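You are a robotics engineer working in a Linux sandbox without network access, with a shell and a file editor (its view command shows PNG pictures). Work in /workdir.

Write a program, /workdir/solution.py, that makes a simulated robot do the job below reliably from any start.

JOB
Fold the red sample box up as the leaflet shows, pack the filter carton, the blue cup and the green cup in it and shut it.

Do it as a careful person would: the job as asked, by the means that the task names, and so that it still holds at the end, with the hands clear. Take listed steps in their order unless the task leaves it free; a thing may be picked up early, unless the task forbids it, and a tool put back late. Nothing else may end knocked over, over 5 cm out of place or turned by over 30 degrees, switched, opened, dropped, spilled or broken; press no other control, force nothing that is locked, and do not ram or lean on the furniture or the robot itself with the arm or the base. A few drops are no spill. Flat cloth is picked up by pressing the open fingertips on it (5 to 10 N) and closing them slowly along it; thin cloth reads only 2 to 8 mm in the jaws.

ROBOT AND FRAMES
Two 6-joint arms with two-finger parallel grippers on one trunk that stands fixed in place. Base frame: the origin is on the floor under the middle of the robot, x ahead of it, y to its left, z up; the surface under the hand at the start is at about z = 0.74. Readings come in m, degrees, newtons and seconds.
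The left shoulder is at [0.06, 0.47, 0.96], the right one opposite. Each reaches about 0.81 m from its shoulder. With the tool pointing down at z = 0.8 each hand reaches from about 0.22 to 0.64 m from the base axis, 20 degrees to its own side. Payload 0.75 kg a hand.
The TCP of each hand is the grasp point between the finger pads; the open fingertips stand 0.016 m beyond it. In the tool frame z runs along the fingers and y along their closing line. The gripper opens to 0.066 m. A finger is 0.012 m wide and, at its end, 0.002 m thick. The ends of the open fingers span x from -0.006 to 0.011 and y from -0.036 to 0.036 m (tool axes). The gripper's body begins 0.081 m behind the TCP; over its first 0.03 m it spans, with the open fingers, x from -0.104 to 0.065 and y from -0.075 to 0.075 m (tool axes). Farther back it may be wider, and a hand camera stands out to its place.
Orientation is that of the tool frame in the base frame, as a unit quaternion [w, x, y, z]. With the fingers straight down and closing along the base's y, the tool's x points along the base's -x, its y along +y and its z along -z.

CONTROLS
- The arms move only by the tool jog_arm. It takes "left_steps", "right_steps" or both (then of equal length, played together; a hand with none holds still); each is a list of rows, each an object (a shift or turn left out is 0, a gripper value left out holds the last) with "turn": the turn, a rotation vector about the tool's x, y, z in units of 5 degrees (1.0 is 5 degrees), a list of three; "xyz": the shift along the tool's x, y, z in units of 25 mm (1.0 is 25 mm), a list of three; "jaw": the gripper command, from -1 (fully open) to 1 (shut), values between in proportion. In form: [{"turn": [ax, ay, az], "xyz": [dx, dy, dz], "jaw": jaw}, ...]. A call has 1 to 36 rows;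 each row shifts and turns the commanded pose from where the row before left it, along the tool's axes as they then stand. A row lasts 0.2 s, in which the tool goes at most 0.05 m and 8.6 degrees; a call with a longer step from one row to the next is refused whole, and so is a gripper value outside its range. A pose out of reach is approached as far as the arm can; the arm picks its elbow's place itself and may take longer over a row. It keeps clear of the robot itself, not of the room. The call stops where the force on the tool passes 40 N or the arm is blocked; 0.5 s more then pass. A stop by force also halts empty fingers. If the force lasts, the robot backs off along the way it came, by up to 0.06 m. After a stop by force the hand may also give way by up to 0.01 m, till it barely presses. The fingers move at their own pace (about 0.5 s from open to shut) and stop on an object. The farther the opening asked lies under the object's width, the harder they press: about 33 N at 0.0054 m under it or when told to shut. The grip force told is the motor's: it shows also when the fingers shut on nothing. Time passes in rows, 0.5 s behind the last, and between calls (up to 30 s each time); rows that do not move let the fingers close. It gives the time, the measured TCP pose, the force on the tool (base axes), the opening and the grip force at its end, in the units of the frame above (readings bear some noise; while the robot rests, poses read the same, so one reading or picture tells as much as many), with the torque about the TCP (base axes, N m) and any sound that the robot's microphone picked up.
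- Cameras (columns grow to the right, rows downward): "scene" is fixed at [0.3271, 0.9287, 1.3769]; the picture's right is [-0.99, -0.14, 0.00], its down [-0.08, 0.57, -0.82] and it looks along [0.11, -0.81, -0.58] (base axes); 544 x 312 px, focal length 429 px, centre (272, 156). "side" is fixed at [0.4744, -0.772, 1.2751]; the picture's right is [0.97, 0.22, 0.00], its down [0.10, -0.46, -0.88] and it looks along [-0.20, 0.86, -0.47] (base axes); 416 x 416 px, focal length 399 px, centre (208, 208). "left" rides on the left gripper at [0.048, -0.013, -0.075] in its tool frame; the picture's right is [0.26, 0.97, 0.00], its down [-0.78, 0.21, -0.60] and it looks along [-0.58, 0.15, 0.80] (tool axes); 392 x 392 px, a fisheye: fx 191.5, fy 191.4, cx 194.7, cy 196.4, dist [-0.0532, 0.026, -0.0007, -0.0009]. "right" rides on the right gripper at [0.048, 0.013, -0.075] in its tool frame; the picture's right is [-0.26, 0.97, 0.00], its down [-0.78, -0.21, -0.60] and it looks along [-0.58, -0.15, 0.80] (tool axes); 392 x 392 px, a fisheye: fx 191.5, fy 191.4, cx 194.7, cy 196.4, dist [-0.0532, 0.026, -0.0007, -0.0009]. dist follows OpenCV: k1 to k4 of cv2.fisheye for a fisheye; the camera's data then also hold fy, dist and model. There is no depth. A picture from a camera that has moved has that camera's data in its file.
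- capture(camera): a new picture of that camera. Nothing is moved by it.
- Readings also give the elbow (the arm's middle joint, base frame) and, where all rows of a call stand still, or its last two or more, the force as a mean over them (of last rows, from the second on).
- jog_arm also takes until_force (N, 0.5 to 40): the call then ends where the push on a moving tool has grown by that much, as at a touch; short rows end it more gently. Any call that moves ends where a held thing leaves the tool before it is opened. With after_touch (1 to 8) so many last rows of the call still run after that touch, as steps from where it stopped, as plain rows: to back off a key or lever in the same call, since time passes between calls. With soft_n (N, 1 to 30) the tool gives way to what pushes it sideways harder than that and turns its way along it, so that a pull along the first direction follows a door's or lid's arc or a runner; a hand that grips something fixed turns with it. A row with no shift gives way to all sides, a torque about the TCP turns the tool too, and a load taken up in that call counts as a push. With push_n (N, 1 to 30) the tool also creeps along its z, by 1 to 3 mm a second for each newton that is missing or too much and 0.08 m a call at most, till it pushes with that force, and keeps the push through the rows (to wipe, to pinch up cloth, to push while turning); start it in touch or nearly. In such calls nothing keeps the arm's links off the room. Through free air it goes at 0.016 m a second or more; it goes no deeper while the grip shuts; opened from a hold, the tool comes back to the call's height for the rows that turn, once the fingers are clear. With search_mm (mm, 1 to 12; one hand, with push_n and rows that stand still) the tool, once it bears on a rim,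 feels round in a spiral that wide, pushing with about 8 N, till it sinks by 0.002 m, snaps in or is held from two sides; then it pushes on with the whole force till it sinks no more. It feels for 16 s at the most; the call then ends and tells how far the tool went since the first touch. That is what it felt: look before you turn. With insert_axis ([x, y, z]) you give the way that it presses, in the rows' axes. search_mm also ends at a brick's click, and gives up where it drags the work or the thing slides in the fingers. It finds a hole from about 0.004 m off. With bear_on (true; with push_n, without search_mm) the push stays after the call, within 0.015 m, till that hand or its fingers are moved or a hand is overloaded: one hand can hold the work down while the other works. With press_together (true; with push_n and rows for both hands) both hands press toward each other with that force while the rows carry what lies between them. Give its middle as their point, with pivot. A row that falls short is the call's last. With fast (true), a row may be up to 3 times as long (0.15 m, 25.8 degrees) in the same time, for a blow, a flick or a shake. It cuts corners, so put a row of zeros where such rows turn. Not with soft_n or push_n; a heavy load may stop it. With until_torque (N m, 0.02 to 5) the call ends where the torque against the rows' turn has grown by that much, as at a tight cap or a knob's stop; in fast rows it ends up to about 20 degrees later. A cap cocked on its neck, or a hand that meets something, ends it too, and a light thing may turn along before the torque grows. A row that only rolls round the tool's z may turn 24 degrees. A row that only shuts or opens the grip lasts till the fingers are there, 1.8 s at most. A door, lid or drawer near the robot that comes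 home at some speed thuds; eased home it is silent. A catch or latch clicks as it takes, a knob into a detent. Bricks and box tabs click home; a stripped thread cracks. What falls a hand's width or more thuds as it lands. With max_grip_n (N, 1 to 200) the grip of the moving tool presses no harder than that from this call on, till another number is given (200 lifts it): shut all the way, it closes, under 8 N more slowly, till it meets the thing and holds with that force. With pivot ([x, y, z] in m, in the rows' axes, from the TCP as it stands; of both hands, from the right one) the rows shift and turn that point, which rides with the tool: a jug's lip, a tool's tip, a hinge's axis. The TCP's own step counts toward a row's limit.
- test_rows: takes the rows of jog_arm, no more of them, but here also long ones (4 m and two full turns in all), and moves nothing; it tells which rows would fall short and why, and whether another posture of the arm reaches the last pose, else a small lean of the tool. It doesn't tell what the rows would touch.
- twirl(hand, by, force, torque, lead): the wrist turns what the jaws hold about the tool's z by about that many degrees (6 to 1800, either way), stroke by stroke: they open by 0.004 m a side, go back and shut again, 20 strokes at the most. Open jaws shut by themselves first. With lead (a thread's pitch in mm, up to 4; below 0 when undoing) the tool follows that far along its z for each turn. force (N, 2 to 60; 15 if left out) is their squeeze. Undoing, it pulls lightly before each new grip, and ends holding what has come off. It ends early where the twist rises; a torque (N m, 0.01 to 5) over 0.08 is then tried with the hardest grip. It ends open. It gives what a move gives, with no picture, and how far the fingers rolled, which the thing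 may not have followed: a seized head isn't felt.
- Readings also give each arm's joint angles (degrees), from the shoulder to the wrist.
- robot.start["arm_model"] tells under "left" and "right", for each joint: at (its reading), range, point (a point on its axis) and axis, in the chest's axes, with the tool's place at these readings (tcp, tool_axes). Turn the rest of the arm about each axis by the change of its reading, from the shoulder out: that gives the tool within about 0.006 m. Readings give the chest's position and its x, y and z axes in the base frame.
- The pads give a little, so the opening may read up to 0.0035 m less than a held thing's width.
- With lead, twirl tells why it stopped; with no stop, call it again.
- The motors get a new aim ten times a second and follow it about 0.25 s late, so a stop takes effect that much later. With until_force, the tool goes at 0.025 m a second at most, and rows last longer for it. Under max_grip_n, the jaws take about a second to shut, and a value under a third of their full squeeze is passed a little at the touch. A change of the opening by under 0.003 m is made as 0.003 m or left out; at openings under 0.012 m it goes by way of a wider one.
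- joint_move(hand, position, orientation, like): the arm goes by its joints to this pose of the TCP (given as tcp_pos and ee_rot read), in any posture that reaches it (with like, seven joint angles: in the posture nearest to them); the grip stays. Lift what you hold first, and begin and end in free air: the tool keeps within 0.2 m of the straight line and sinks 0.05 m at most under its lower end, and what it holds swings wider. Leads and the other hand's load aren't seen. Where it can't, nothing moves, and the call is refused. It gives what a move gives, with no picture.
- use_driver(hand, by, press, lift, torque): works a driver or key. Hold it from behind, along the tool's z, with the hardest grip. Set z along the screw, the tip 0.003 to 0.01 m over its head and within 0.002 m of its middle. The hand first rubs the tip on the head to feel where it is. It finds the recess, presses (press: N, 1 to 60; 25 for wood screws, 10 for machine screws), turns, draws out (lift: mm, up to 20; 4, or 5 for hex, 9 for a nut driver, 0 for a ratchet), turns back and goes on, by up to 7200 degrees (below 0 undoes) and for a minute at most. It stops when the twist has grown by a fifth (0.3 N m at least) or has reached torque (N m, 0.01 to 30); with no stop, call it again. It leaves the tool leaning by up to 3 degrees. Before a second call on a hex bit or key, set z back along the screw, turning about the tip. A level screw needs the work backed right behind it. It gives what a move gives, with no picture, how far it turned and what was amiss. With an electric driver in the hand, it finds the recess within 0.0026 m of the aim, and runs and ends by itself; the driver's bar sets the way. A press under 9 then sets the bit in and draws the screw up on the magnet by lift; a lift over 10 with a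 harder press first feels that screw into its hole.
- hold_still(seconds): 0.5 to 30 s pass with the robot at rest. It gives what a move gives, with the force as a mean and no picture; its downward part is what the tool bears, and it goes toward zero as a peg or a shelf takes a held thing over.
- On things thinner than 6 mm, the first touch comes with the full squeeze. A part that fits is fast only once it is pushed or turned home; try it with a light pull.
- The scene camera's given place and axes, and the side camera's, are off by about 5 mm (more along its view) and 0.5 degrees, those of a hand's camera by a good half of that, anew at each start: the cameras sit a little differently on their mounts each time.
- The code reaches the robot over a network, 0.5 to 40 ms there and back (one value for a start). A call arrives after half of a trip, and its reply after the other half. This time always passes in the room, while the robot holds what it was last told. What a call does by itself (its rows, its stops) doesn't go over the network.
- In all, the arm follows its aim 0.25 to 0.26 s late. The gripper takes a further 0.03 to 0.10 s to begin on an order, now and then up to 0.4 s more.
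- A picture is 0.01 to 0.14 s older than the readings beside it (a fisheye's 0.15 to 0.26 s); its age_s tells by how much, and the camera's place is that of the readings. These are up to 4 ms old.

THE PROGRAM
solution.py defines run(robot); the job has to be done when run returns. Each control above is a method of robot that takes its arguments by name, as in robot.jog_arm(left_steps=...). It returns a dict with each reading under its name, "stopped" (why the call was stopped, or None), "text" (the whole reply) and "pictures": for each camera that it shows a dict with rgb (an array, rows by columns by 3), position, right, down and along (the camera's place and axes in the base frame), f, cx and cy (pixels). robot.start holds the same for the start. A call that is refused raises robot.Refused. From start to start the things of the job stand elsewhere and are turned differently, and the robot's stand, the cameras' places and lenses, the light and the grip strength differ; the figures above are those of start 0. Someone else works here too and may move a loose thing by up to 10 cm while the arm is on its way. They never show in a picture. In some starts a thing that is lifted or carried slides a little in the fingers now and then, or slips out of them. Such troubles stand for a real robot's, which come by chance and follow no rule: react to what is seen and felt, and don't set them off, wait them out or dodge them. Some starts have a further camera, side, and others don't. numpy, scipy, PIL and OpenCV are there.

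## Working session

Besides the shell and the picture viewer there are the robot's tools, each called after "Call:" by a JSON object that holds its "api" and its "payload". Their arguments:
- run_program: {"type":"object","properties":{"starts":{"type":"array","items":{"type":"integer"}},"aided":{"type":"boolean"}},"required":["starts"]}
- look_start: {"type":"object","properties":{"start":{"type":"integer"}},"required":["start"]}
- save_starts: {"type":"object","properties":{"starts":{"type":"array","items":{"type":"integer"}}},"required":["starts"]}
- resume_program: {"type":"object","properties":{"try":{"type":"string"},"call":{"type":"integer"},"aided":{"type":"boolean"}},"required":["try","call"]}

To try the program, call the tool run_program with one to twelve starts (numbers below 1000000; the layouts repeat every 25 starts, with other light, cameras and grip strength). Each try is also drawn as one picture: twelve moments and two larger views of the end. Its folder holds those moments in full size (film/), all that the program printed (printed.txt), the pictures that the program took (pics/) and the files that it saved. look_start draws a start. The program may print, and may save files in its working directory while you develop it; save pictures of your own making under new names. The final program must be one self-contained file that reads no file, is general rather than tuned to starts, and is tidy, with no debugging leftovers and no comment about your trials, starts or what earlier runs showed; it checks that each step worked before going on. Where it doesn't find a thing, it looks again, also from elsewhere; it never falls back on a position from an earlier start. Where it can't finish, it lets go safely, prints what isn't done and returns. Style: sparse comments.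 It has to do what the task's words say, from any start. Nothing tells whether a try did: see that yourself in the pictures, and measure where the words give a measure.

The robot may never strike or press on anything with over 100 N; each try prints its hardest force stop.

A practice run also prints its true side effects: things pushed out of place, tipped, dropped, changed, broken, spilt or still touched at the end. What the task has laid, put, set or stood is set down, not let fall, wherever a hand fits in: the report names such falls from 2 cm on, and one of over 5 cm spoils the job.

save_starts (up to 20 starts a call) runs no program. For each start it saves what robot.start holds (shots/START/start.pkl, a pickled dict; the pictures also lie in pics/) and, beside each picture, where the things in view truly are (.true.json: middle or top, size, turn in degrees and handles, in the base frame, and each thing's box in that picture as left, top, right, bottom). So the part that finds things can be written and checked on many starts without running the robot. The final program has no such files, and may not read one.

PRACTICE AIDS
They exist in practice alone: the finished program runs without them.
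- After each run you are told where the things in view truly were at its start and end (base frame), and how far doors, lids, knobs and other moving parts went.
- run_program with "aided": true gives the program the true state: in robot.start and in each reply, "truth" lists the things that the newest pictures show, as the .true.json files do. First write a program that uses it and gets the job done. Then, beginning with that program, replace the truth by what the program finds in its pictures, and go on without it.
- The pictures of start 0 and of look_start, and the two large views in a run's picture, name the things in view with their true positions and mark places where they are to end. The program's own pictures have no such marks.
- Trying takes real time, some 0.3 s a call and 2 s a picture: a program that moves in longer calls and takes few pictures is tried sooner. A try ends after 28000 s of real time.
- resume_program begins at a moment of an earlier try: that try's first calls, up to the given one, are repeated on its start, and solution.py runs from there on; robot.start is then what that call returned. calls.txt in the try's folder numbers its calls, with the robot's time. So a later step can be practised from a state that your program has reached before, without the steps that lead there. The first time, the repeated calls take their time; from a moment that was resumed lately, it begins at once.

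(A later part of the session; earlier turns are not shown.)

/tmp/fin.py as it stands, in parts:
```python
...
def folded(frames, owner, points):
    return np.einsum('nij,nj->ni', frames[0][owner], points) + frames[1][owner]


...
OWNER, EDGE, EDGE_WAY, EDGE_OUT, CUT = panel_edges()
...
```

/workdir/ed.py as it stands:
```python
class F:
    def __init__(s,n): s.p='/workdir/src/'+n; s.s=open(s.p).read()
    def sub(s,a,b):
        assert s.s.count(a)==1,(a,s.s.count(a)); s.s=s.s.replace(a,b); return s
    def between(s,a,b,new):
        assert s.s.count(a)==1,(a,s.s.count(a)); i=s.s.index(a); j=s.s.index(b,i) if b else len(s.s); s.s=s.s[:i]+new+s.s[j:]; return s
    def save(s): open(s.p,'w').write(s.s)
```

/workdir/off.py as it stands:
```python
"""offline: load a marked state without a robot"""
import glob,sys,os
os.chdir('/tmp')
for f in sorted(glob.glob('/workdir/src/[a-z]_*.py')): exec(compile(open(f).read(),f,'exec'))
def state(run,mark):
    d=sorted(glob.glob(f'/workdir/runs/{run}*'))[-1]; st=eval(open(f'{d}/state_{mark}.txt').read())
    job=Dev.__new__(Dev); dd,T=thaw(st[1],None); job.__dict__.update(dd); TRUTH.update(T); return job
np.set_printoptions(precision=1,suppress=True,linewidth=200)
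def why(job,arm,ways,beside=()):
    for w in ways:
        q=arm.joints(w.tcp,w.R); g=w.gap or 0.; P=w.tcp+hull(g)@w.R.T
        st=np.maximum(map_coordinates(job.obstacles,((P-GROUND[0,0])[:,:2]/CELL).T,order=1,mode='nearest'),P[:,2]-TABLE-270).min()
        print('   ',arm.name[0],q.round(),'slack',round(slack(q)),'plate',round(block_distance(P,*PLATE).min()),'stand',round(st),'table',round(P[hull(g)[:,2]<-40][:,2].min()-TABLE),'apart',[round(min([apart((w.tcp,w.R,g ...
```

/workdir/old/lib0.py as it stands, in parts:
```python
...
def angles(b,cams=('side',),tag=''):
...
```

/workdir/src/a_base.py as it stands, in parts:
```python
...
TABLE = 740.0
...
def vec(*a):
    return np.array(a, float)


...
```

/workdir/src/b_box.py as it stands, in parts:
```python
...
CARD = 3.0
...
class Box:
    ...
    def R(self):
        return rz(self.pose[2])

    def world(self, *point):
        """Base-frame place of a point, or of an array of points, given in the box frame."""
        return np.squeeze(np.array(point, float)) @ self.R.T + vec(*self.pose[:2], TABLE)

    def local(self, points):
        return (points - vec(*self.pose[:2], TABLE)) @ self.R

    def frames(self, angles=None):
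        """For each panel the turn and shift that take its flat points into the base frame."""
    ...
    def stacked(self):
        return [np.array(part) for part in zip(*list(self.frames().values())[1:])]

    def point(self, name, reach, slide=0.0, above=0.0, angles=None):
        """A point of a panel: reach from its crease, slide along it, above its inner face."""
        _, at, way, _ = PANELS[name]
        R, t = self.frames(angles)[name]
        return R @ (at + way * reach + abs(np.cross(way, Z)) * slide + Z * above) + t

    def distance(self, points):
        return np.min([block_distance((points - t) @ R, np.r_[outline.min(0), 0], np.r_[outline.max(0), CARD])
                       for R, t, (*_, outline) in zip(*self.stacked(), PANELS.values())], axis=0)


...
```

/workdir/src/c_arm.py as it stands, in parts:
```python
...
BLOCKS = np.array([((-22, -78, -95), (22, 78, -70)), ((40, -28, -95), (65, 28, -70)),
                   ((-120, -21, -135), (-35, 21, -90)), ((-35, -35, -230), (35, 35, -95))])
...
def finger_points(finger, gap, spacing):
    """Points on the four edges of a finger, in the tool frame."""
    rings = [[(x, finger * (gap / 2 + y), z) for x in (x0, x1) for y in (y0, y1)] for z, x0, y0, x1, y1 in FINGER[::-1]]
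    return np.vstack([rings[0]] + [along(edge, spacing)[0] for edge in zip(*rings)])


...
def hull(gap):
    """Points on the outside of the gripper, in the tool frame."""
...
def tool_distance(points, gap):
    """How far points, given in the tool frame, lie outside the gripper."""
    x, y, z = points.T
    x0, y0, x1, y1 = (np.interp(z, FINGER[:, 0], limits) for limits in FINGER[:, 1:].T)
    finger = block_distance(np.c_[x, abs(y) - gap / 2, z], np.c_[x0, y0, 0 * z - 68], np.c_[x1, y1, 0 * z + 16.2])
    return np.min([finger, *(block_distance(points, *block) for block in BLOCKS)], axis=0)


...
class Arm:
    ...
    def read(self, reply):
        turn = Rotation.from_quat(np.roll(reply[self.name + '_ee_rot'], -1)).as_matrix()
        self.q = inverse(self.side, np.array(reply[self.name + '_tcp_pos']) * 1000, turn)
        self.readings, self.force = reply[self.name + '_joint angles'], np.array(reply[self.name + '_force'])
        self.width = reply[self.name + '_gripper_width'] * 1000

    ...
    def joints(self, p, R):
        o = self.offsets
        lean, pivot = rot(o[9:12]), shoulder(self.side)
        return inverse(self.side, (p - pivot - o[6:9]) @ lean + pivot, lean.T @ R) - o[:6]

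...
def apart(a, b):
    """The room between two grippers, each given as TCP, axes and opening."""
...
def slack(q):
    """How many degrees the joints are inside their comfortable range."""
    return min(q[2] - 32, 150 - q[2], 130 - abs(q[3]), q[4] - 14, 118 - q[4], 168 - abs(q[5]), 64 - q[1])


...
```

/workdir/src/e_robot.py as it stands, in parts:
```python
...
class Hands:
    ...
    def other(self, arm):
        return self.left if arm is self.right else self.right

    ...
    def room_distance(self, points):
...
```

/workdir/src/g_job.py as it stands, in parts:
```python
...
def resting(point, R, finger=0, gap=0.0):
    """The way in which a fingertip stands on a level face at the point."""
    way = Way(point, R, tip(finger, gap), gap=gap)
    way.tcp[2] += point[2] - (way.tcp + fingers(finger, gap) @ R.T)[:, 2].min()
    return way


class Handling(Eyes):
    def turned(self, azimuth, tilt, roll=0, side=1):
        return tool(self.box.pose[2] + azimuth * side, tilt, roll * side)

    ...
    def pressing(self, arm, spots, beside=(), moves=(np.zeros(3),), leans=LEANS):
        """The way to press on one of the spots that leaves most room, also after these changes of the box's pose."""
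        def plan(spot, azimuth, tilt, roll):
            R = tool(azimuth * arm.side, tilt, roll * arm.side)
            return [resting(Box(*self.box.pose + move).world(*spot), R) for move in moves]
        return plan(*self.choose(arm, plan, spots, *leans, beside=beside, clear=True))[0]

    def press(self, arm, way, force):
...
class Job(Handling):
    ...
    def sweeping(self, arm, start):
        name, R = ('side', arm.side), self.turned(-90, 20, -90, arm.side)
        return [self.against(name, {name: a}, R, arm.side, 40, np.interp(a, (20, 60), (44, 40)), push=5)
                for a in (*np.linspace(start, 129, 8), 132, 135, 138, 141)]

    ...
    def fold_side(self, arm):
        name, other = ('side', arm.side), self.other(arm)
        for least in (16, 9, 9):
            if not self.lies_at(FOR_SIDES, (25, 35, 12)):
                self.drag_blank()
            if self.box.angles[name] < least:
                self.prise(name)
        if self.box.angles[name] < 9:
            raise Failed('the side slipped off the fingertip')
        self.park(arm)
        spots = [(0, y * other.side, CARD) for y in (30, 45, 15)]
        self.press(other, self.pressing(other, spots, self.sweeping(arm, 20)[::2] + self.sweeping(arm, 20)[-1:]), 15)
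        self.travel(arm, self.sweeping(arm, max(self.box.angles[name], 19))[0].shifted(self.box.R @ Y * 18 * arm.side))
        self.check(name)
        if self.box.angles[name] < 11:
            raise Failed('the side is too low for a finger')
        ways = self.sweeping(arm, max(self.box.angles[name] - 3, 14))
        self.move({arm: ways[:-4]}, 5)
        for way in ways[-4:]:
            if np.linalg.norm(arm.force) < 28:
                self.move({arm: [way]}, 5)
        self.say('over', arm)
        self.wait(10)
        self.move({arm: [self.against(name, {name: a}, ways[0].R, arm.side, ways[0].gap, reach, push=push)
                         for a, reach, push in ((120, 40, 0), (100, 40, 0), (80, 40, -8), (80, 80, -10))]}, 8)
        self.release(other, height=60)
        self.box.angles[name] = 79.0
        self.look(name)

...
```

```bash
cd /workdir && cat > t56.py <<'E'
exec(open('/workdir/off.py').read())
from scipy.optimize import differential_evolution
log=lambda *a:None
job=state('087_start38',5); job.box.pose=vec(328,-135,-2); job.box.angles['side',1]=85
def dense(gap):
    P=[*finger_points(1,gap,6),*finger_points(-1,gap,6)]
    for low,high in BLOCKS:
        g=np.stack(np.meshgrid(*[np.linspace(a,b,2+(b-a)//6) for a,b in zip(low,high)]),-1).reshape(-1,3)
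        P+=list(g[((abs(g-low)<1e-6)|(abs(g-high)<1e-6)).sum(1)>=2])
    return np.array(P)
beside=job.sweeping(job.right,20); other=job.left
L=np.vstack([b.tcp+dense(b.gap)@b.R.T for b in beside]); IDX=np.concatenate([[i]*len(dense(b.gap)) for i,b in enumerate(beside)])
keep=job.box.local(L)[:,1]>-100; L=L[keep]; IDX=IDX[keep]
SW=np.vstack([folded([np.array(p) for p in zip(*list(job.box.frames({('side',-1):a}).values())[1:])],OWNER,EDGE) for a in (120,141)])
SW=SW[SW[:,2]>TABLE+11]
def parts(way,full=False):
    q=other.joints(way.tcp,way.R); P=way.tcp+hull(0.)@way.R.T
    d=tool_distance((L-way.tcp)@way.R,0.)
    r=dict(slack=slack(q),room=job.room_distance(P).min(),apart=d.min(),box=job.box.distance(P[P[:,2]>way.point[2]+15]).min(),solid=tool_distance((SW-way.tcp)@way.R,0.).min())
    if full:
        r['at']=IDX[d.argmin()]; r['mine']=(L[d.argmin()]-way.tcp)@way.R; b=beside[r['at']]; r['its']=(L[d.argmin()]-b.tcp)@b.R
        r['old']=min(apart((way.tcp,way.R,0.),(b.tcp,b.R,b.gap or 0.)) for b in beside)
    return r
mk=lambda o: resting(job.box.world(o[0],o[1],CARD),job.turned(o[2],o[3],o[4]))
for o in ((0,45,-23,35,0),(0,30,-73,25,45)):
    print(o,{k:np.round(v).tolist() for k,v in parts(mk(o),True).items()})
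def cost(o):
    r=parts(mk(o)); return -min(r['slack']*1.5,r['room']/2.5,r['apart']*0.6,r['box'],r['solid'])
for xr in ((-8,8),(-25,25)):
  for lo,hi in ((-180,-110),(-110,-60),(-60,0),(0,110),(110,180)):
    r=differential_evolution(cost,[xr,(10,65),(-150,20),(0,45),(lo,hi)],popsize=8,maxiter=25,seed=1,polish=False)
    print(r.x.round(),round(-r.fun,1),{k:np.round(v).tolist() for k,v in parts(mk(r.x),True).items()})
E
time python3 t56.py 2>&1 | cut -c1-220
```

```text
(0, 45, -23, 35, 0) {'slack': 10.0, 'room': 29.0, 'apart': 15.0, 'box': 3.0, 'solid': -3.0, 'at': 11, 'mine': [-117.0, -34.0, -83.0], 'its': [-22.0, 78.0, -85.0], 'old': 9.0}
(0, 30, -73, 25, 45) {'slack': 9.0, 'room': 51.0, 'apart': 14.0, 'box': 8.0, 'solid': 10.0, 'at': 11, 'mine': [-131.0, 20.0, -81.0], 'its': [65.0, 28.0, -85.0], 'old': 7.0}
[  -2.   10.  -82.   34. -174.] 13.5 {'slack': 9.0, 'room': 55.0, 'apart': 23.0, 'box': 14.0, 'solid': 14.0, 'at': 11, 'mine': [88.0, 8.0, -94.0], 'its': [22.0, 78.0, -70.0], 'old': 17.0}
[  -7.   50.  -22.   19. -108.] 10.1 {'slack': 7.0, 'room': 29.0, 'apart': 18.0, 'box': 11.0, 'solid': 12.0, 'at': 11, 'mine': [81.0, -21.0, -64.0], 'its': [21.0, 42.0, -31.0], 'old': 6.0}
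[ -0.  23. -78.  26. -41.] 10.2 {'slack': 7.0, 'room': 70.0, 'apart': 17.0, 'box': 11.0, 'solid': 10.0, 'at': 11, 'mine': [-38.0, -66.0, -100.0], 'its': [22.0, 78.0, -70.0], 'old': 8.0}
[ -0.  25. -82.  26.  43.] 10.2 {'slack': 7.0, 'room': 55.0, 'apart': 17.0, 'box': 10.0, 'solid': 11.0, 'at': 11, 'mine': [-66.0, 38.0, -99.0], 'its': [22.0, 78.0, -70.0], 'old': 11.0}
[ -6.  10. -88.  33. 177.] 11.9 {'slack': 8.0, 'room': 57.0, 'apart': 20.0, 'box': 14.0, 'solid': 13.0, 'at': 11, 'mine': [85.0, 15.0, -95.0], 'its': [22.0, 78.0, -70.0], 'old': 14.0}
[  -7.   23.  -75.   28. -169.] 12.7 {'slack': 10.0, 'room': 46.0, 'apart': 21.0, 'box': 13.0, 'solid': 14.0, 'at': 11, 'mine': [86.0, -0.0, -97.0], 'its': [22.0, 78.0, -70.0], 'old': 15.0}
[ -11.   51.  -23.   17. -109.] 10.2 {'slack': 7.0, 'room': 26.0, 'apart': 18.0, 'box': 10.0, 'solid': 11.0, 'at': 11, 'mine': [82.0, -25.0, -63.0], 'its': [21.0, 42.0, -31.0], 'old': 7.0}
[-25.  29. -53.  29. -55.] 9.9 {'slack': 13.0, 'room': 27.0, 'apart': 16.0, 'box': 12.0, 'solid': 10.0, 'at': 11, 'mine': [-38.0, -84.0, -87.0], 'its': [22.0, 72.0, -70.0], 'old': 8.0}
[-24.  43. -79.  15.  43.] 8.8 {'slack': 7.0, 'room': 36.0, 'apart': 15.0, 'box': 9.0, 'solid': 11.0, 'at': 11, 'mine': [-112.0, 35.0, -86.0], 'its': [65.0, 28.0, -75.0], 'old': 9.0}
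[-22.  26. -91.  26. 180.] 12.9 {'slack': 9.0, 'room': 45.0, 'apart': 22.0, 'box': 13.0, 'solid': 14.0, 'at': 11, 'mine': [87.0, -26.0, -97.0], 'its': [-0.0, 78.0, -70.0], 'old': 16.0}
real	0m30.607s
user	0m30.487s
sys	0m0.052s
```

```bash
cd /workdir && python3 - <<'E'
from ed import F
f=F('g_job.py')
f.sub('''        spots = [(0, y * other.side, CARD) for y in (30, 45, 15)]
        self.press(other, self.pressing(other, spots, self.sweeping(arm, 20)[::2] + self.sweeping(arm, 20)[-1:]), 15)
''','''        spots, leans = [(0, y * other.side, CARD) for y in (24, 36, 48)], ((-80, -100, -55), (28, 35, 20), (-170, 45, -45, -90))
        self.press(other, self.pressing(other, spots, self.sweeping(arm, 20)[1::2], leans=leans), 15)
''')
f.save()
E
cat > t55.py <<'E'
exec(open('/workdir/off.py').read())
import sys
log=lambda *a:print('      ',*a)
def parts(job,arm,way,beside):
    q=arm.joints(way.tcp,way.R); P=way.tcp+hull(0.)@way.R.T; e=folded(job.box.stacked(),OWNER,EDGE); e=e[e[:,2]>way.point[2]+8]
    ap=[round(apart((way.tcp,way.R,0.),(b.tcp,b.R,b.gap or 0.))) for b in beside]
    return q.round(),dict(slack=round(slack(q)),room=round(job.room_distance(P).min()),apart=min(ap),at=int(np.argmin(ap)),box=round(job.box.distance(P[P[:,2]>way.point[2]+15]).min()),solid=round(tool_distance((e-way.tcp)@way.R,0.).min(initial=99)))
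for run in sys.argv[1:]:
  for mark,armn in ((4,'left'),(5,'right')):
    job=state(run,mark); arm=getattr(job,armn); other=job.other(arm)
    beside=job.sweeping(arm,20)
    spots, leans = [(0, y * other.side, CARD) for y in (24, 36, 48)], ((-80, -100, -55), (28, 35, 20), (-170, 45, -45, -90))
    way=job.pressing(other,spots,beside[1::2],leans=leans)
    print(run,armn,job.box.pose,job.box.local(way.point),*parts(job,other,way,beside))
E
python3 t55.py 087_start38 087_start43 087_start7 087_start1; for s in 1 34 38 4; do echo == $s; done; ./S 087_start1 4 | head -40; ./S 087_start34 15 | head -20
```

```text
       choice right [(0, -48, 3.0), -100, 28, -170] 26.856687241431672
087_start38 left [ 328.2 -123.    -1.5] [  0.  -48.    5.2] [ 33.  28. 122.  61.  29.  52.] {'slack': 15, 'room': 69, 'apart': 33, 'at': 11, 'box': 18, 'solid': 99}
       choice left [(0, 24, 3.0), -80, 28, -170] 16.195722162308428
087_start38 right [ 330.3 -139.1   -0.4] [-0.  24.   5.2] [ -61.   55.   64.  -18.   36. -141.] {'slack': 9, 'room': 57, 'apart': 16, 'at': 11, 'box': 11, 'solid': 13}
       choice right [(0, -48, 3.0), -100, 28, -170] 27
087_start43 left [ 333.1 -127.5   -3.4] [ -0.  -48.    5.2] [ 34.  29. 121.  56.  30.  54.] {'slack': 16, 'room': 72, 'apart': 32, 'at': 11, 'box': 18, 'solid': 99}
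       choice left [(0, 36, 3.0), -80, 28, -170] 16.067424374399366
087_start43 right [ 334.  -143.3   -1.3] [ 0.  36.   5.2] [ -62.   55.   64.  -12.   36. -140.] {'slack': 9, 'room': 62, 'apart': 27, 'at': 11, 'box': 9, 'solid': 10}
       choice right [(0, -48, 3.0), -100, 28, -170] 27
087_start7 left [ 331.4 -123.7   -3.2] [  0.  -48.    5.2] [ 34.  29. 121.  55.  31.  52.] {'slack': 17, 'room': 71, 'apart': 32, 'at': 11, 'box': 18, 'solid': 99}
       choice left [(0, 24, 3.0), -80, 28, -170] 16.04291158469142
087_start7 right [ 332.8 -129.6   -3.1] [ 0.  24.   5.2] [ -61.   54.   66.  -18.   33. -140.] {'slack': 10, 'room': 61, 'apart': 16, 'at': 11, 'box': 16, 'solid': 17}
       choice right [(0, -48, 3.0), -100, 28, -170] 27
087_start1 left [ 330.  -121.6   -3.6] [  0.  -48.    5.2] [ 36.  29. 121.  55.  31.  56.] {'slack': 17, 'room': 69, 'apart': 32, 'at': 11, 'box': 18, 'solid': 99}
       choice left [(0, 24, 3.0), -80, 28, -170] 16.149884461483243
087_start1 right [ 330.6 -129.1   -2.7] [ 0.  24.   5.2] [ -61.   54.   66.  -17.   33. -141.] {'slack': 10, 'room': 59, 'apart': 16, 'at': 11, 'box': 16, 'solid': 18}
== 1
== 34
== 38
== 4
STEP 4 fold the left side
choice right [0,1] 20.8
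[198] look prise d=1 err [-0.4,0.2,-0]
[206] pressed r err [0,-1.2,-0.2] F [-6,-10,21] w 55.0 
[212] spanned r err [0.4,-0.1,-0.2] F [1,3,20] w 49.7  box [0,2,0]
[213] prising r err [-1.5,-0.7,0.1] F [2,1,10] w 40.7 sL=2 box [1,-3,0]
[214] prising r err [-1.7,-0.4,0] F [7,12,10] w 39.7 sL=2 box [1,-4,0]
[220] look prise d=13 err [-0.6,0.4,0.5] sL=1(0)
[220] prised sL=0
choice right [0,1] 25.9
[225] look prise d=0 err [-0.8,0.1,0.5]
[231] pressed r err [-0.3,-1.2,-0.3] F [3,3,19] w 56.3 
[237] spanned r err [-0.3,-1.7,-0.1] F [2,2,22] w 52.2 
[238] prising r err [-1,-0.9,0.1] F [5,7,6] w 43.4 sL=2 box [2,-2,0]
[239] prising r err [-1.4,-0.8,0.2] F [9,14,8] w 38.2  box [2,-5,0]
[245] look prise d=19 err [-0.8,0.2,0.7] sL=1(0)
[245] prised sL=0
choice right [0,1] 30
[249] look prise d=0 err [-0.7,0.1,0.7]
[256] pressed r err [-0,-1.3,-0.3] F [0,1,24] w 55.4 
[262] spanned r err [0.2,-1.3,-0.2] F [-0,1,23] w 50.8 
[264] prising r err [-0.3,-0.5,-0.1] F [9,11,10] w 45.0 sL=2
[265] prising r err [-0.5,-0.3,0.1] F [8,12,10] w 43.4 sL=3 box [1,-2,0]
[265] prising r err [-0.6,-0.6,-0] F [10,12,9] w 43.4 sL=5 box [1,-2,0]
[266] prising r err [-0.7,-0.4,-0.2] F [8,11,9] w 43.4 sL=8 box [1,-2,0]
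[267] prising r err [-0.6,-0.6,-0.5] F [8,11,9] w 43.4 sL=12 box [1,-2,0]
[267] prising r err [-0.6,-0.4,-0.3] F [8,8,9] w 43.4 sL=17 box [1,-2,0]
[268] prising r err [-0.8,-0.6,-1.1] F [7,8,5] w 43.3 sL=26 box [1,-2,0]
[271] prising r err [-6.2,-8.4,-6.3] F [1,1,2] w 0.0 sL=10 box [1,-5,0]
[277] look prise d=7 err [-0.2,1.8,-0] sL=7(9)
[277] prised  box [0,-2,0]
TROUBLE the side slipped off the fingertip
[282] backed r err [1.1,-0.4,15] F [9,8,-6] w 65.5  box [0,-2,0]
[287] parked r err [-0.7,-1,5.4] F [-1,-2,4] w 65.5  box [0,-2,0]
[290] backed l err [1.8,-0.2,10.3] F [1,-0,-6] w 66.0  box [0,-2,0]
[292] parked l err [3.1,-2.3,5.9] F [4,-3,2] w 66.0  box [0,-2,0]
[293] look inspect d=2 err [-0.4,0.2,0.1] sL=6(9)
[322] look inspect d=1 err [-0.1,0.8,0.1] sL=7(9)
choice left [(0,110,3.0),-25,35,0] 24.4
choice right [(90,-110,3.0),-75,15,0] 27
STEP 15 pack the filter carton
[1339] look slide d=1 err [0,1,-0.4]
[1347] look pack d=1 err [0.5,0.2,-0.1]
choice left [(-16.872810980502177),0,0,0] 15
[1355] look pick_up d=1 err [0.4,1.3,-0.2]
[1365] got l err [-2.2,0.2,-0.7] F [0,-0,-4] w 0.0 back=33 top=89
TROUBLE the jaws missed the filter carton
[1369] backed r err [-3,-1.2,6.8] F [-0,1,-7] w 66.0 
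[1370] parked r err [-0.1,0.4,5.4] F [4,3,1] w 66.0 
[1374] backed l err [1.5,-0.6,8.2] F [0,0,-8] w 24.0 
[1378] parked l err [-2,-0.1,2.4] F [-6,-1,-2] w 66.0 
[1379] look inspect d=1 err [0.7,0.5,-0.2]
[1404] look inspect d=1 err [-0.2,0,-0.3]
[1409] look pack d=1 err [0.9,0.8,-0.4]
choice left [(-17.127971106711843),0,0,0] 14.5
[1415] look pick_up d=1 err [0.4,1.5,-0.3]
[1422] got l err [1.4,-1.2,0.8] F [-2,0,5] w 35.5 
[1430] look pack d=1 err [0.2,0.2,-0.1]
in hand [-0.1,-0.1,-13] 0.5 0.8
[1439] down l err [0.4,-0.1,0.4] F [2,1,8] w 35.5 
```

```bash
cd /workdir
./go 21
```

```text
(no output)
```

Call:
{"api": "run_program", "payload": {"starts": [38,1,33,7,43,10], "aided": true}}

```text
start 38: the program ran to its end; ended at 1582 s after 938 calls; force stops 5, the hardest at 40 N; side effects: none; picture: runs/088_start38/film.png
truly, at the start (base frame, m): red sample box middle [0.293, -0.046, 0.741], turned -93.0 degrees; filter carton middle [0.366, 0.231, 0.755], turned -150.0 degrees; red sample box inside top [0.295, -0.046, 0.743], turned -93.0 degrees; blue cup middle [0.408, -0.249, 0.756], turned -79.0 degrees; green cup middle [0.336, -0.307, 0.754], turned 94.0 degrees; red sample box right back ear middle [0.375, -0.167, 0.741], turned to 0.0 degrees (shut 90.0, open 0.0); red sample box left side middle [0.3, 0.07, 0.741], turned to 0.0 degrees (shut 90.0, open 0.0); red sample box right lid wing middle [0.462, -0.161, 0.741], turned to 0.0 degrees (shut 90.0, open 0.0); red sample box left front ear middle [0.21, 0.075, 0.741], turned to -0.0 degrees (shut 90.0, open 0.0); red sample box left back ear middle [0.388, 0.065, 0.741], turned to 0.0 degrees (shut 90.0, open 0.0); red sample box front wall middle [0.204, -0.041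, 0.741], turned to -0.0 degrees (shut 90.0, open 0.0); red sample box right side middle [0.286, -0.162, 0.741], turned to 0.0 degrees (shut 90.0, open 0.0); red sample box back wall middle [0.382, -0.051, 0.741], turned to -0.0 degrees (shut 90.0, open 0.0); red sample box wall top middle [0.177, -0.039, 0.741], turned to -0.0 degrees (shut 90.0, open 0.0); red sample box inner wall middle [0.149, -0.037, 0.741], turned to -0.0 degrees (shut 90.0, open 0.0); red sample box left lid wing middle [0.474, 0.049, 0.741], turned to 0.0 degrees (shut 90.0, open 0.0)
truly, at the end (base frame, m): red sample box middle [0.388, -0.053, 0.741], turned -128.0 degrees; filter carton middle [0.425, -0.026, 0.758], turned 142.0 degrees; red sample box inside top [0.389, -0.054, 0.743], turned -128.0 degrees; blue cup middle [0.377, -0.049, 0.759], turned -44.0 degrees; green cup middle [0.363, -0.101, 0.757], turned 118.0 degrees; red sample box right lid wing middle [0.337, -0.125, 0.773], turned to 87.8 degrees (shut 90.0, open 0.0); red sample box right side middle [0.331, -0.125, 0.766], turned to 89.6 degrees (shut 90.0, open 0.0); red sample box right back ear middle [0.396, -0.141, 0.766], turned to 89.4 degrees (shut 90.0, open 0.0); red sample box right front ear middle [0.301, -0.065, 0.766], turned to 89.6 degrees (shut 90.0, open 0.0); red sample box lid middle [0.393, -0.058, 0.791], turned to 92.5 degrees (shut 90.0, open 0.0); red sample box back wall middle [0.439, -0.093, 0.766], turned to 87.4 degrees (shut 90.0, open 0.0); red sample box wall top middle [0.34, -0.016, 0.791], turned to 87.9 degrees (shut 90.0, open 0.0); red sample box lid flap middle [0.346, -0.021, 0.771], turned to 87.1 degrees (shut 90.0, open 0.0); red sample box inner wall middle [0.343,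 -0.018, 0.767], turned to 91.3 degrees (shut 90.0, open 0.0); red sample box left front ear middle [0.378, 0.034, 0.766], turned to 89.6 degrees (shut 90.0, open 0.0); red sample box front wall middle [0.337, -0.014, 0.766], turned to 89.4 degrees (shut 90.0, open 0.0)
truly, parts that move: red sample box right back ear turns from 90 (shut) to 0 (open) degrees: 0 at the start, -20.9 to 145.8 on the way, 89.4 at the end; red sample box left side turns from 90 (shut) to 0 (open) degrees: 0 at the start, -0.1 to 142.8 on the way, 89.6 at the end; red sample box right lid wing turns from 90 (shut) to 0 (open) degrees: 0 at the start, 0 to 145.4 on the way, 87.8 at the end; red sample box left front ear turns from 90 (shut) to 0 (open) degrees: -0 at the start, -18.7 to 145.5 on the way, 89.6 at the end; red sample box left back ear turns from 90 (shut) to 0 (open) degrees: 0 at the start, -18.7 to 145.8 on the way, 89.4 at the end; red sample box front wall turns from 90 (shut) to 0 (open) degrees: -0 at the start, -0 to 90.7 on the way, 89.4 at the end; red sample box right side turns from 90 (shut) to 0 (open) degrees: 0 at the start, 0 to 143.6 on the way, 89.6 at the end; red sample box back wall turns from 90 (shut) to 0 (open) degrees: -0 at the start, -2.2 to 90.5 on the way, 87.4 at the end

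start 1: the program ran to its end; ended at 1266 s after 784 calls; force stops 0; side effects: none; picture: runs/088_start1/film.png
truly, at the start (base frame, m): red sample box middle [0.368, -0.151, 0.741], turned -58.0 degrees; filter carton middle [0.369, 0.102, 0.755], turned -177.0 degrees; red sample box inside top [0.369, -0.15, 0.743], turned -58.0 degrees; blue cup middle [0.602, -0.297, 0.756], turned -9.0 degrees; green cup middle [0.466, -0.361, 0.754], turned -52.0 degrees; red sample box left side middle [0.307, -0.052, 0.741], turned to 0.0 degrees (shut 90.0, open 0.0); red sample box left back ear middle [0.382, -0.006, 0.741], turned to 0.0 degrees (shut 90.0, open 0.0); red sample box left front ear middle [0.23, -0.099, 0.741], turned to -0.0 degrees (shut 90.0, open 0.0); red sample box right front ear middle [0.352, -0.297, 0.741], turned to -0.0 degrees (shut 90.0, open 0.0); red sample box right side middle [0.429, -0.25, 0.741], turned to 0.0 degrees (shut 90.0, open 0.0); red sample box left lid wing middle [0.462, 0.03, 0.741], turned to 0.0 degrees (shut 90.0, open 0.0); red sample box back wall middle [0.443, -0.104, 0.741], turned to -0.0 degrees (shut 90.0, open 0.0); red sample box front wall middle [0.292, -0.198, 0.741], turned to -0.0 degrees (shut 90.0, open 0.0); red sample box wall top middle [0.268, -0.212, 0.741], turned to -0.0 degrees (shut 90.0, open 0.0); red sample box right back ear middle [0.504, -0.204, 0.741], turned to 0.0 degrees (shut 90.0, open 0.0); red sample box inner wall middle [0.245, -0.227, 0.741], turned to -0.0 degrees (shut 90.0, open 0.0)
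truly, at the end (base frame, m): red sample box middle [0.399, -0.054, 0.741], turned -121.0 degrees; filter carton middle [0.433, -0.019, 0.758], turned 148.0 degrees; red sample box inside top [0.401, -0.055, 0.743], turned -121.0 degrees; blue cup middle [0.387, -0.051, 0.759], turned 79.0 degrees; green cup middle [0.378, -0.106, 0.757], turned 8.0 degrees; red sample box right lid wing middle [0.358, -0.131, 0.775], turned to 87.7 degrees (shut 90.0, open 0.0); red sample box right side middle [0.352, -0.133, 0.766], turned to 89.3 degrees (shut 90.0, open 0.0); red sample box right back ear middle [0.419, -0.14, 0.766], turned to 89.4 degrees (shut 90.0, open 0.0); red sample box right front ear middle [0.315, -0.077, 0.766], turned to 89.6 degrees (shut 90.0, open 0.0); red sample box lid middle [0.405, -0.058, 0.793], turned to 90.7 degrees (shut 90.0, open 0.0); red sample box wall top middle [0.347, -0.023, 0.791], turned to 88.3 degrees (shut 90.0, open 0.0); red sample box back wall middle [0.455, -0.087, 0.766], turned to 87.2 degrees (shut 90.0, open 0.0); red sample box lid flap middle [0.354, -0.027, 0.775], turned to 88.7 degrees (shut 90.0, open 0.0); red sample box inner wall middle [0.35, -0.025, 0.767], turned to 90.9 degrees (shut 90.0, open 0.0); red sample box front wall middle [0.344, -0.021, 0.766], turned to 89.4 degrees (shut 90.0, open 0.0); red sample box left front ear middle [0.379, 0.031, 0.766], turned to 89.6 degrees (shut 90.0, open 0.0)
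truly, parts that move: red sample box left side turns from 90 (shut) to 0 (open) degrees: 0 at the start, 0 to 140.6 on the way, 89.3 at the end; red sample box left back ear turns from 90 (shut) to 0 (open) degrees: 0 at the start, -12.6 to 145.5 on the way, 89.4 at the end; red sample box left front ear turns from 90 (shut) to 0 (open) degrees: -0 at the start, -12.6 to 146.1 on the way, 89.6 at the end; red sample box right front ear turns from 90 (shut) to 0 (open) degrees: -0 at the start, -14.4 to 145.5 on the way, 89.6 at the end; red sample box right side turns from 90 (shut) to 0 (open) degrees: 0 at the start, 0 to 141.5 on the way, 89.3 at the end; red sample box left lid wing turns from 90 (shut) to 0 (open) degrees: 0 at the start, 0 to 144.3 on the way, 87.7 at the end; red sample box back wall turns from 90 (shut) to 0 (open) degrees: -0 at the start, -1.1 to 90.5 on the way, 87.2 at the end; red sample box front wall turns from 90 (shut) to 0 (open) degrees: -0 at the start, -0 to 91.7 on the way, 89.4 at the end

start 33: the program ran to its end; ended at 1281 s after 839 calls; force stops 0; side effects: none; picture: runs/088_start33/film.png
truly, at the start (base frame, m): red sample box middle [0.328, -0.089, 0.741], turned -95.0 degrees; filter carton middle [0.333, 0.151, 0.755], turned -65.0 degrees; red sample box inside top [0.329, -0.089, 0.743], turned -95.0 degrees; blue cup middle [0.324, -0.28, 0.756], turned 107.0 degrees; green cup middle [0.378, -0.363, 0.754], turned -174.0 degrees; red sample box left side middle [0.337, 0.027, 0.741], turned to 0.0 degrees (shut 90.0, open 0.0); red sample box left back ear middle [0.425, 0.02, 0.741], turned to 0.0 degrees (shut 90.0, open 0.0); red sample box left front ear middle [0.247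, 0.034, 0.741], turned to -0.0 degrees (shut 90.0, open 0.0); red sample box back wall middle [0.416, -0.096, 0.741], turned to -0.0 degrees (shut 90.0, open 0.0); red sample box front wall middle [0.239, -0.082, 0.741], turned to -0.0 degrees (shut 90.0, open 0.0); red sample box left lid wing middle [0.511, 0.002, 0.741], turned to 0.0 degrees (shut 90.0, open 0.0); red sample box wall top middle [0.211, -0.079, 0.741], turned to -0.0 degrees (shut 90.0, open 0.0); red sample box lid middle [0.5, -0.102, 0.741], turned to -0.0 degrees (shut 90.0, open 0.0); red sample box inner wall middle [0.184, -0.077, 0.741], turned to -0.0 degrees (shut 90.0, open 0.0); red sample box right side middle [0.319, -0.204, 0.741], turned to 0.0 degrees (shut 90.0, open 0.0); red sample box right back ear middle [0.407, -0.211, 0.741], turned to 0.0 degrees (shut 90.0, open 0.0)
truly, at the end (base frame, m): red sample box right side middle [0.336, -0.13, 0.766], turned to 89.5 degrees (shut 90.0, open 0.0); red sample box lid middle [0.394, -0.059, 0.788], turned to 92.6 degrees (shut 90.0, open 0.0); red sample box back wall middle [0.442, -0.094, 0.766], turned to 90.3 degrees (shut 90.0, open 0.0); red sample box wall top middle [0.341, -0.02, 0.791], turned to 88.2 degrees (shut 90.0, open 0.0); red sample box inner wall middle [0.344, -0.022, 0.767], turned to 90.9 degrees (shut 90.0, open 0.0); red sample box front wall middle [0.339, -0.018, 0.766], turned to 89.4 degrees (shut 90.0, open 0.0); red sample box left side middle [0.445, 0.018, 0.766], turned to 89.5 degrees (shut 90.0, open 0.0)
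truly, parts that move: red sample box left side turns from 90 (shut) to 0 (open) degrees: 0 at the start, 0 to 142 on the way, 89.5 at the end; red sample box left back ear turns from 90 (shut) to 0 (open) degrees: 0 at the start, -16.3 to 144.6 on the way, 89.6 at the end; red sample box left front ear turns from 90 (shut) to 0 (open) degrees: -0 at the start, -16.3 to 146.4 on the way, 89.6 at the end; red sample box back wall turns from 90 (shut) to 0 (open) degrees: -0 at the start, -1.2 to 90.5 on the way, 90.3 at the end; red sample box front wall turns from 90 (shut) to 0 (open) degrees: -0 at the start, -0 to 91.3 on the way, 89.4 at the end; red sample box left lid wing turns from 90 (shut) to 0 (open) degrees: 0 at the start, 0 to 142.7 on the way, 87.8 at the end; red sample box wall top turns from 90 (shut) to 0 (open) degrees: -0 at the start, -0.1 to 97.5 on the way, 88.2 at the end; red sample box lid turns from 90 (shut) to 0 (open) degrees: -0 at the start, -0.7 to 92.6 on the way, 92.6 at the end

start 7: the program ran to its end; ended at 1294 s after 855 calls; force stops 0; side effects: none; picture: runs/088_start7/film.png
truly, at the start (base frame, m): red sample box middle [0.358, -0.106, 0.741], turned -98.0 degrees; filter carton middle [0.352, 0.176, 0.755], turned -148.0 degrees; red sample box inside top [0.359, -0.106, 0.743], turned -98.0 degrees; blue cup middle [0.311, -0.347, 0.756], turned -165.0 degrees; green cup middle [0.459, -0.377, 0.754], turned 50.0 degrees; red sample box left side middle [0.375, 0.009, 0.741], turned to 0.0 degrees (shut 90.0, open 0.0); red sample box left front ear middle [0.286, 0.022, 0.741], turned to -0.0 degrees (shut 90.0, open 0.0); red sample box left back ear middle [0.462, -0.004, 0.741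], turned to 0.0 degrees (shut 90.0, open 0.0); red sample box front wall middle [0.27, -0.093, 0.741], turned to -0.0 degrees (shut 90.0, open 0.0); red sample box wall top middle [0.242, -0.089, 0.741], turned to -0.0 degrees (shut 90.0, open 0.0); red sample box back wall middle [0.445, -0.119, 0.741], turned to -0.0 degrees (shut 90.0, open 0.0); red sample box inner wall middle [0.215, -0.085, 0.741], turned to -0.0 degrees (shut 90.0, open 0.0); red sample box left lid wing middle [0.546, -0.028, 0.741], turned to 0.0 degrees (shut 90.0, open 0.0); red sample box lid middle [0.528, -0.132, 0.741], turned to -0.0 degrees (shut 90.0, open 0.0); red sample box right side middle [0.34, -0.221, 0.741], turned to 0.0 degrees (shut 90.0, open 0.0); red sample box right front ear middle [0.251, -0.208, 0.741], turned to -0.0 degrees (shut 90.0, open 0.0)
truly, at the end (base frame, m): red sample box right lid wing middle [0.356, -0.139, 0.772], turned to 87.8 degrees (shut 90.0, open 0.0); red sample box right side middle [0.35, -0.14, 0.766], turned to 89.5 degrees (shut 90.0, open 0.0); red sample box lid middle [0.406, -0.067, 0.79], turned to 92.7 degrees (shut 90.0, open 0.0); red sample box back wall middle [0.455, -0.099, 0.766], turned to 87.4 degrees (shut 90.0, open 0.0); red sample box wall top middle [0.349, -0.03, 0.791], turned to 87.7 degrees (shut 90.0, open 0.0); box leaflet middle [0.616, 0.305, 0.873], turned -101.0 degrees; red sample box inner wall middle [0.352, -0.032, 0.767], turned to 91.5 degrees (shut 90.0, open 0.0); red sample box front wall middle [0.346, -0.028, 0.766], turned to 89.4 degrees (shut 90.0, open 0.0); red sample box left side middle [0.45, 0.013, 0.766], turned to 89.5 degrees (shut 90.0, open 0.0)
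truly, parts that move: red sample box left side turns from 90 (shut) to 0 (open) degrees: 0 at the start, -0.1 to 141.2 on the way, 89.5 at the end; red sample box left front ear turns from 90 (shut) to 0 (open) degrees: -0 at the start, -13.9 to 145.6 on the way, 89.6 at the end; red sample box left back ear turns from 90 (shut) to 0 (open) degrees: 0 at the start, -13.9 to 145.6 on the way, 89.6 at the end; red sample box front wall turns from 90 (shut) to 0 (open) degrees: -0 at the start, -0 to 91.5 on the way, 89.4 at the end; red sample box wall top turns from 90 (shut) to 0 (open) degrees: -0 at the start, -0.1 to 97.6 on the way, 87.7 at the end; red sample box back wall turns from 90 (shut) to 0 (open) degrees: -0 at the start, -1.9 to 90.5 on the way, 87.4 at the end; red sample box inner wall turns from 90 (shut) to 0 (open) degrees: -0 at the start, -0.1 to 109.7 on the way, 91.5 at the end; red sample box left lid wing turns from 90 (shut) to 0 (open) degrees: 0 at the start, -0.5 to 143 on the way, 87.8 at the end

start 43: the program ran to its end; ended at 1246 s after 745 calls; force stops 0; side effects: none; picture: runs/088_start43/film.png
truly, at the start (base frame, m): red sample box middle [0.366, -0.175, 0.741], turned -93.0 degrees; filter carton middle [0.568, 0.049, 0.755], turned 95.0 degrees; red sample box inside top [0.368, -0.175, 0.743], turned -93.0 degrees; blue cup middle [0.299, -0.4, 0.756], turned 51.0 degrees; green cup middle [0.56, -0.389, 0.754], turned -72.0 degrees; red sample box left front ear middle [0.282, -0.055, 0.741], turned to -0.0 degrees (shut 90.0, open 0.0); red sample box left side middle [0.372, -0.059, 0.741], turned to 0.0 degrees (shut 90.0, open 0.0); red sample box right back ear middle [0.448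, -0.295, 0.741], turned to 0.0 degrees (shut 90.0, open 0.0); red sample box right side middle [0.36, -0.291, 0.741], turned to 0.0 degrees (shut 90.0, open 0.0); red sample box front wall middle [0.277, -0.171, 0.741], turned to -0.0 degrees (shut 90.0, open 0.0); red sample box wall top middle [0.25, -0.17, 0.741], turned to -0.0 degrees (shut 90.0, open 0.0); red sample box inner wall middle [0.222, -0.168, 0.741], turned to -0.0 degrees (shut 90.0, open 0.0); red sample box left back ear middle [0.46, -0.064, 0.741], turned to 0.0 degrees (shut 90.0, open 0.0); red sample box right lid wing middle [0.536, -0.289, 0.741], turned to 0.0 degrees (shut 90.0, open 0.0); red sample box right front ear middle [0.27, -0.287, 0.741], turned to -0.0 degrees (shut 90.0, open 0.0); red sample box back wall middle [0.455, -0.18, 0.741], turned to -0.0 degrees (shut 90.0, open 0.0)
truly, at the end (base frame, m): red sample box middle [0.397, -0.053, 0.741], turned -124.0 degrees; filter carton middle [0.431, -0.024, 0.758], turned -34.0 degrees; red sample box inside top [0.398, -0.054, 0.743], turned -124.0 degrees; blue cup middle [0.386, -0.05, 0.759], turned 96.0 degrees; green cup middle [0.375, -0.104, 0.757], turned -23.0 degrees; red sample box right lid wing middle [0.351, -0.128, 0.774], turned to 87.7 degrees (shut 90.0, open 0.0); red sample box right side middle [0.345, -0.129, 0.766], turned to 89.4 degrees (shut 90.0, open 0.0); red sample box right back ear middle [0.411, -0.141, 0.766], turned to 89.4 degrees (shut 90.0, open 0.0); red sample box right front ear middle [0.311, -0.071, 0.766], turned to 89.6 degrees (shut 90.0, open 0.0); red sample box lid middle [0.403, -0.057, 0.792], turned to 91.4 degrees (shut 90.0, open 0.0); red sample box back wall middle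 [0.451, -0.09, 0.766], turned to 87.3 degrees (shut 90.0, open 0.0); red sample box wall top middle [0.346, -0.019, 0.791], turned to 86.9 degrees (shut 90.0, open 0.0); red sample box lid flap middle [0.353, -0.024, 0.773], turned to 88.1 degrees (shut 90.0, open 0.0); red sample box inner wall middle [0.349, -0.021, 0.767], turned to 92.3 degrees (shut 90.0, open 0.0); red sample box left front ear middle [0.381, 0.032, 0.766], turned to 89.6 degrees (shut 90.0, open 0.0); red sample box front wall middle [0.344, -0.017, 0.766], turned to 89.4 degrees (shut 90.0, open 0.0)
truly, parts that move: red sample box left front ear turns from 90 (shut) to 0 (open) degrees: -0 at the start, -13.5 to 147.2 on the way, 89.6 at the end; red sample box left side turns from 90 (shut) to 0 (open) degrees: 0 at the start, -0.1 to 141 on the way, 89.4 at the end; red sample box right back ear turns from 90 (shut) to 0 (open) degrees: 0 at the start, -14.3 to 145.5 on the way, 89.4 at the end; red sample box right side turns from 90 (shut) to 0 (open) degrees: 0 at the start, 0 to 141.4 on the way, 89.4 at the end; red sample box front wall turns from 90 (shut) to 0 (open) degrees: -0 at the start, -0 to 91.4 on the way, 89.4 at the end; red sample box wall top turns from 90 (shut) to 0 (open) degrees: -0 at the start, -0.1 to 97.6 on the way, 86.9 at the end; red sample box inner wall turns from 90 (shut) to 0 (open) degrees: -0 at the start, -0.1 to 109.9 on the way, 92.3 at the end; red sample box left back ear turns from 90 (shut) to 0 (open) degrees: 0 at the start, -13.5 to 143.9 on the way, 89.4 at the end

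start 10: the program ran to its end; ended at 1369 s after 796 calls; force stops 0; side effects: none; picture: runs/088_start10/film.png
truly, at the start (base frame, m): red sample box middle [0.333, -0.099, 0.741], turned -103.0 degrees; filter carton middle [0.437, 0.104, 0.755], turned -87.0 degrees; red sample box inside top [0.335, -0.099, 0.743], turned -103.0 degrees; blue cup middle [0.299, -0.312, 0.756], turned -31.0 degrees; green cup middle [0.478, -0.443, 0.754], turned -33.0 degrees; red sample box left front ear middle [0.272, 0.035, 0.741], turned to -0.0 degrees (shut 90.0, open 0.0); red sample box front wall middle [0.246, -0.079, 0.741], turned to -0.0 degrees (shut 90.0, open 0.0); red sample box left side middle [0.359, 0.014, 0.741], turned to 0.0 degrees (shut 90.0, open 0.0); red sample box wall top middle [0.219, -0.072, 0.741], turned to -0.0 degrees (shut 90.0, open 0.0); red sample box inner wall middle [0.193, -0.066, 0.741], turned to -0.0 degrees (shut 90.0, open 0.0); red sample box left back ear middle [0.445, -0.006, 0.741], turned to 0.0 degrees (shut 90.0, open 0.0); red sample box back wall middle [0.419, -0.119, 0.741], turned to -0.0 degrees (shut 90.0, open 0.0); red sample box right front ear middle [0.219, -0.191, 0.741], turned to -0.0 degrees (shut 90.0, open 0.0); red sample box right side middle [0.306, -0.212, 0.741], turned to 0.0 degrees (shut 90.0, open 0.0); red sample box left lid wing middle [0.527, -0.037, 0.741], turned to 0.0 degrees (shut 90.0, open 0.0); red sample box right back ear middle [0.392, -0.232, 0.741], turned to 0.0 degrees (shut 90.0, open 0.0)
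truly, at the end (base frame, m): red sample box middle [0.384, -0.055, 0.741], turned -130.0 degrees; filter carton middle [0.424, -0.033, 0.758], turned -40.0 degrees; red sample box inside top [0.385, -0.057, 0.743], turned -130.0 degrees; blue cup middle [0.375, -0.051, 0.759], turned -6.0 degrees; green cup middle [0.358, -0.107, 0.757], turned 19.0 degrees; red sample box right lid wing middle [0.332, -0.126, 0.771], turned to 87.8 degrees (shut 90.0, open 0.0); red sample box right side middle [0.325, -0.126, 0.766], turned to 89.5 degrees (shut 90.0, open 0.0); red sample box right back ear middle [0.39, -0.144, 0.766], turned to 89.4 degrees (shut 90.0, open 0.0); red sample box right front ear middle [0.297, -0.065, 0.766], turned to 89.6 degrees (shut 90.0, open 0.0); red sample box lid middle [0.39, -0.06, 0.789], turned to 93.7 degrees (shut 90.0, open 0.0); red sample box back wall middle [0.434, -0.097, 0.766], turned to 87.5 degrees (shut 90.0, open 0.0); red sample box wall top middle [0.337, -0.016, 0.791], turned to 87.2 degrees (shut 90.0, open 0.0); red sample box left front ear middle [0.377, 0.032, 0.766], turned to 89.6 degrees (shut 90.0, open 0.0); red sample box lid flap middle [0.344, -0.022, 0.768], turned to 86.0 degrees (shut 90.0, open 0.0); red sample box inner wall middle [0.34, -0.019, 0.767], turned to 92.0 degrees (shut 90.0, open 0.0); red sample box front wall middle [0.335, -0.014, 0.766], turned to 89.4 degrees (shut 90.0, open 0.0)
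truly, parts that move: red sample box left front ear turns from 90 (shut) to 0 (open) degrees: -0 at the start, -13.9 to 146.4 on the way, 89.6 at the end; red sample box front wall turns from 90 (shut) to 0 (open) degrees: -0 at the start, -0 to 91.3 on the way, 89.4 at the end; red sample box left side turns from 90 (shut) to 0 (open) degrees: 0 at the start, 0 to 141.3 on the way, 89.5 at the end; red sample box wall top turns from 90 (shut) to 0 (open) degrees: -0 at the start, -0.1 to 97.4 on the way, 87.2 at the end; red sample box inner wall turns from 90 (shut) to 0 (open) degrees: -0 at the start, -0.1 to 107.4 on the way, 92 at the end; red sample box left back ear turns from 90 (shut) to 0 (open) degrees: 0 at the start, -13.9 to 144.8 on the way, 89.4 at the end; red sample box back wall turns from 90 (shut) to 0 (open) degrees: -0 at the start, -1.1 to 90.5 on the way, 87.5 at the end; red sample box right front ear turns from 90 (shut) to 0 (open) degrees: -0 at the start, -15.6 to 145.7 on the way, 89.6 at the end
```

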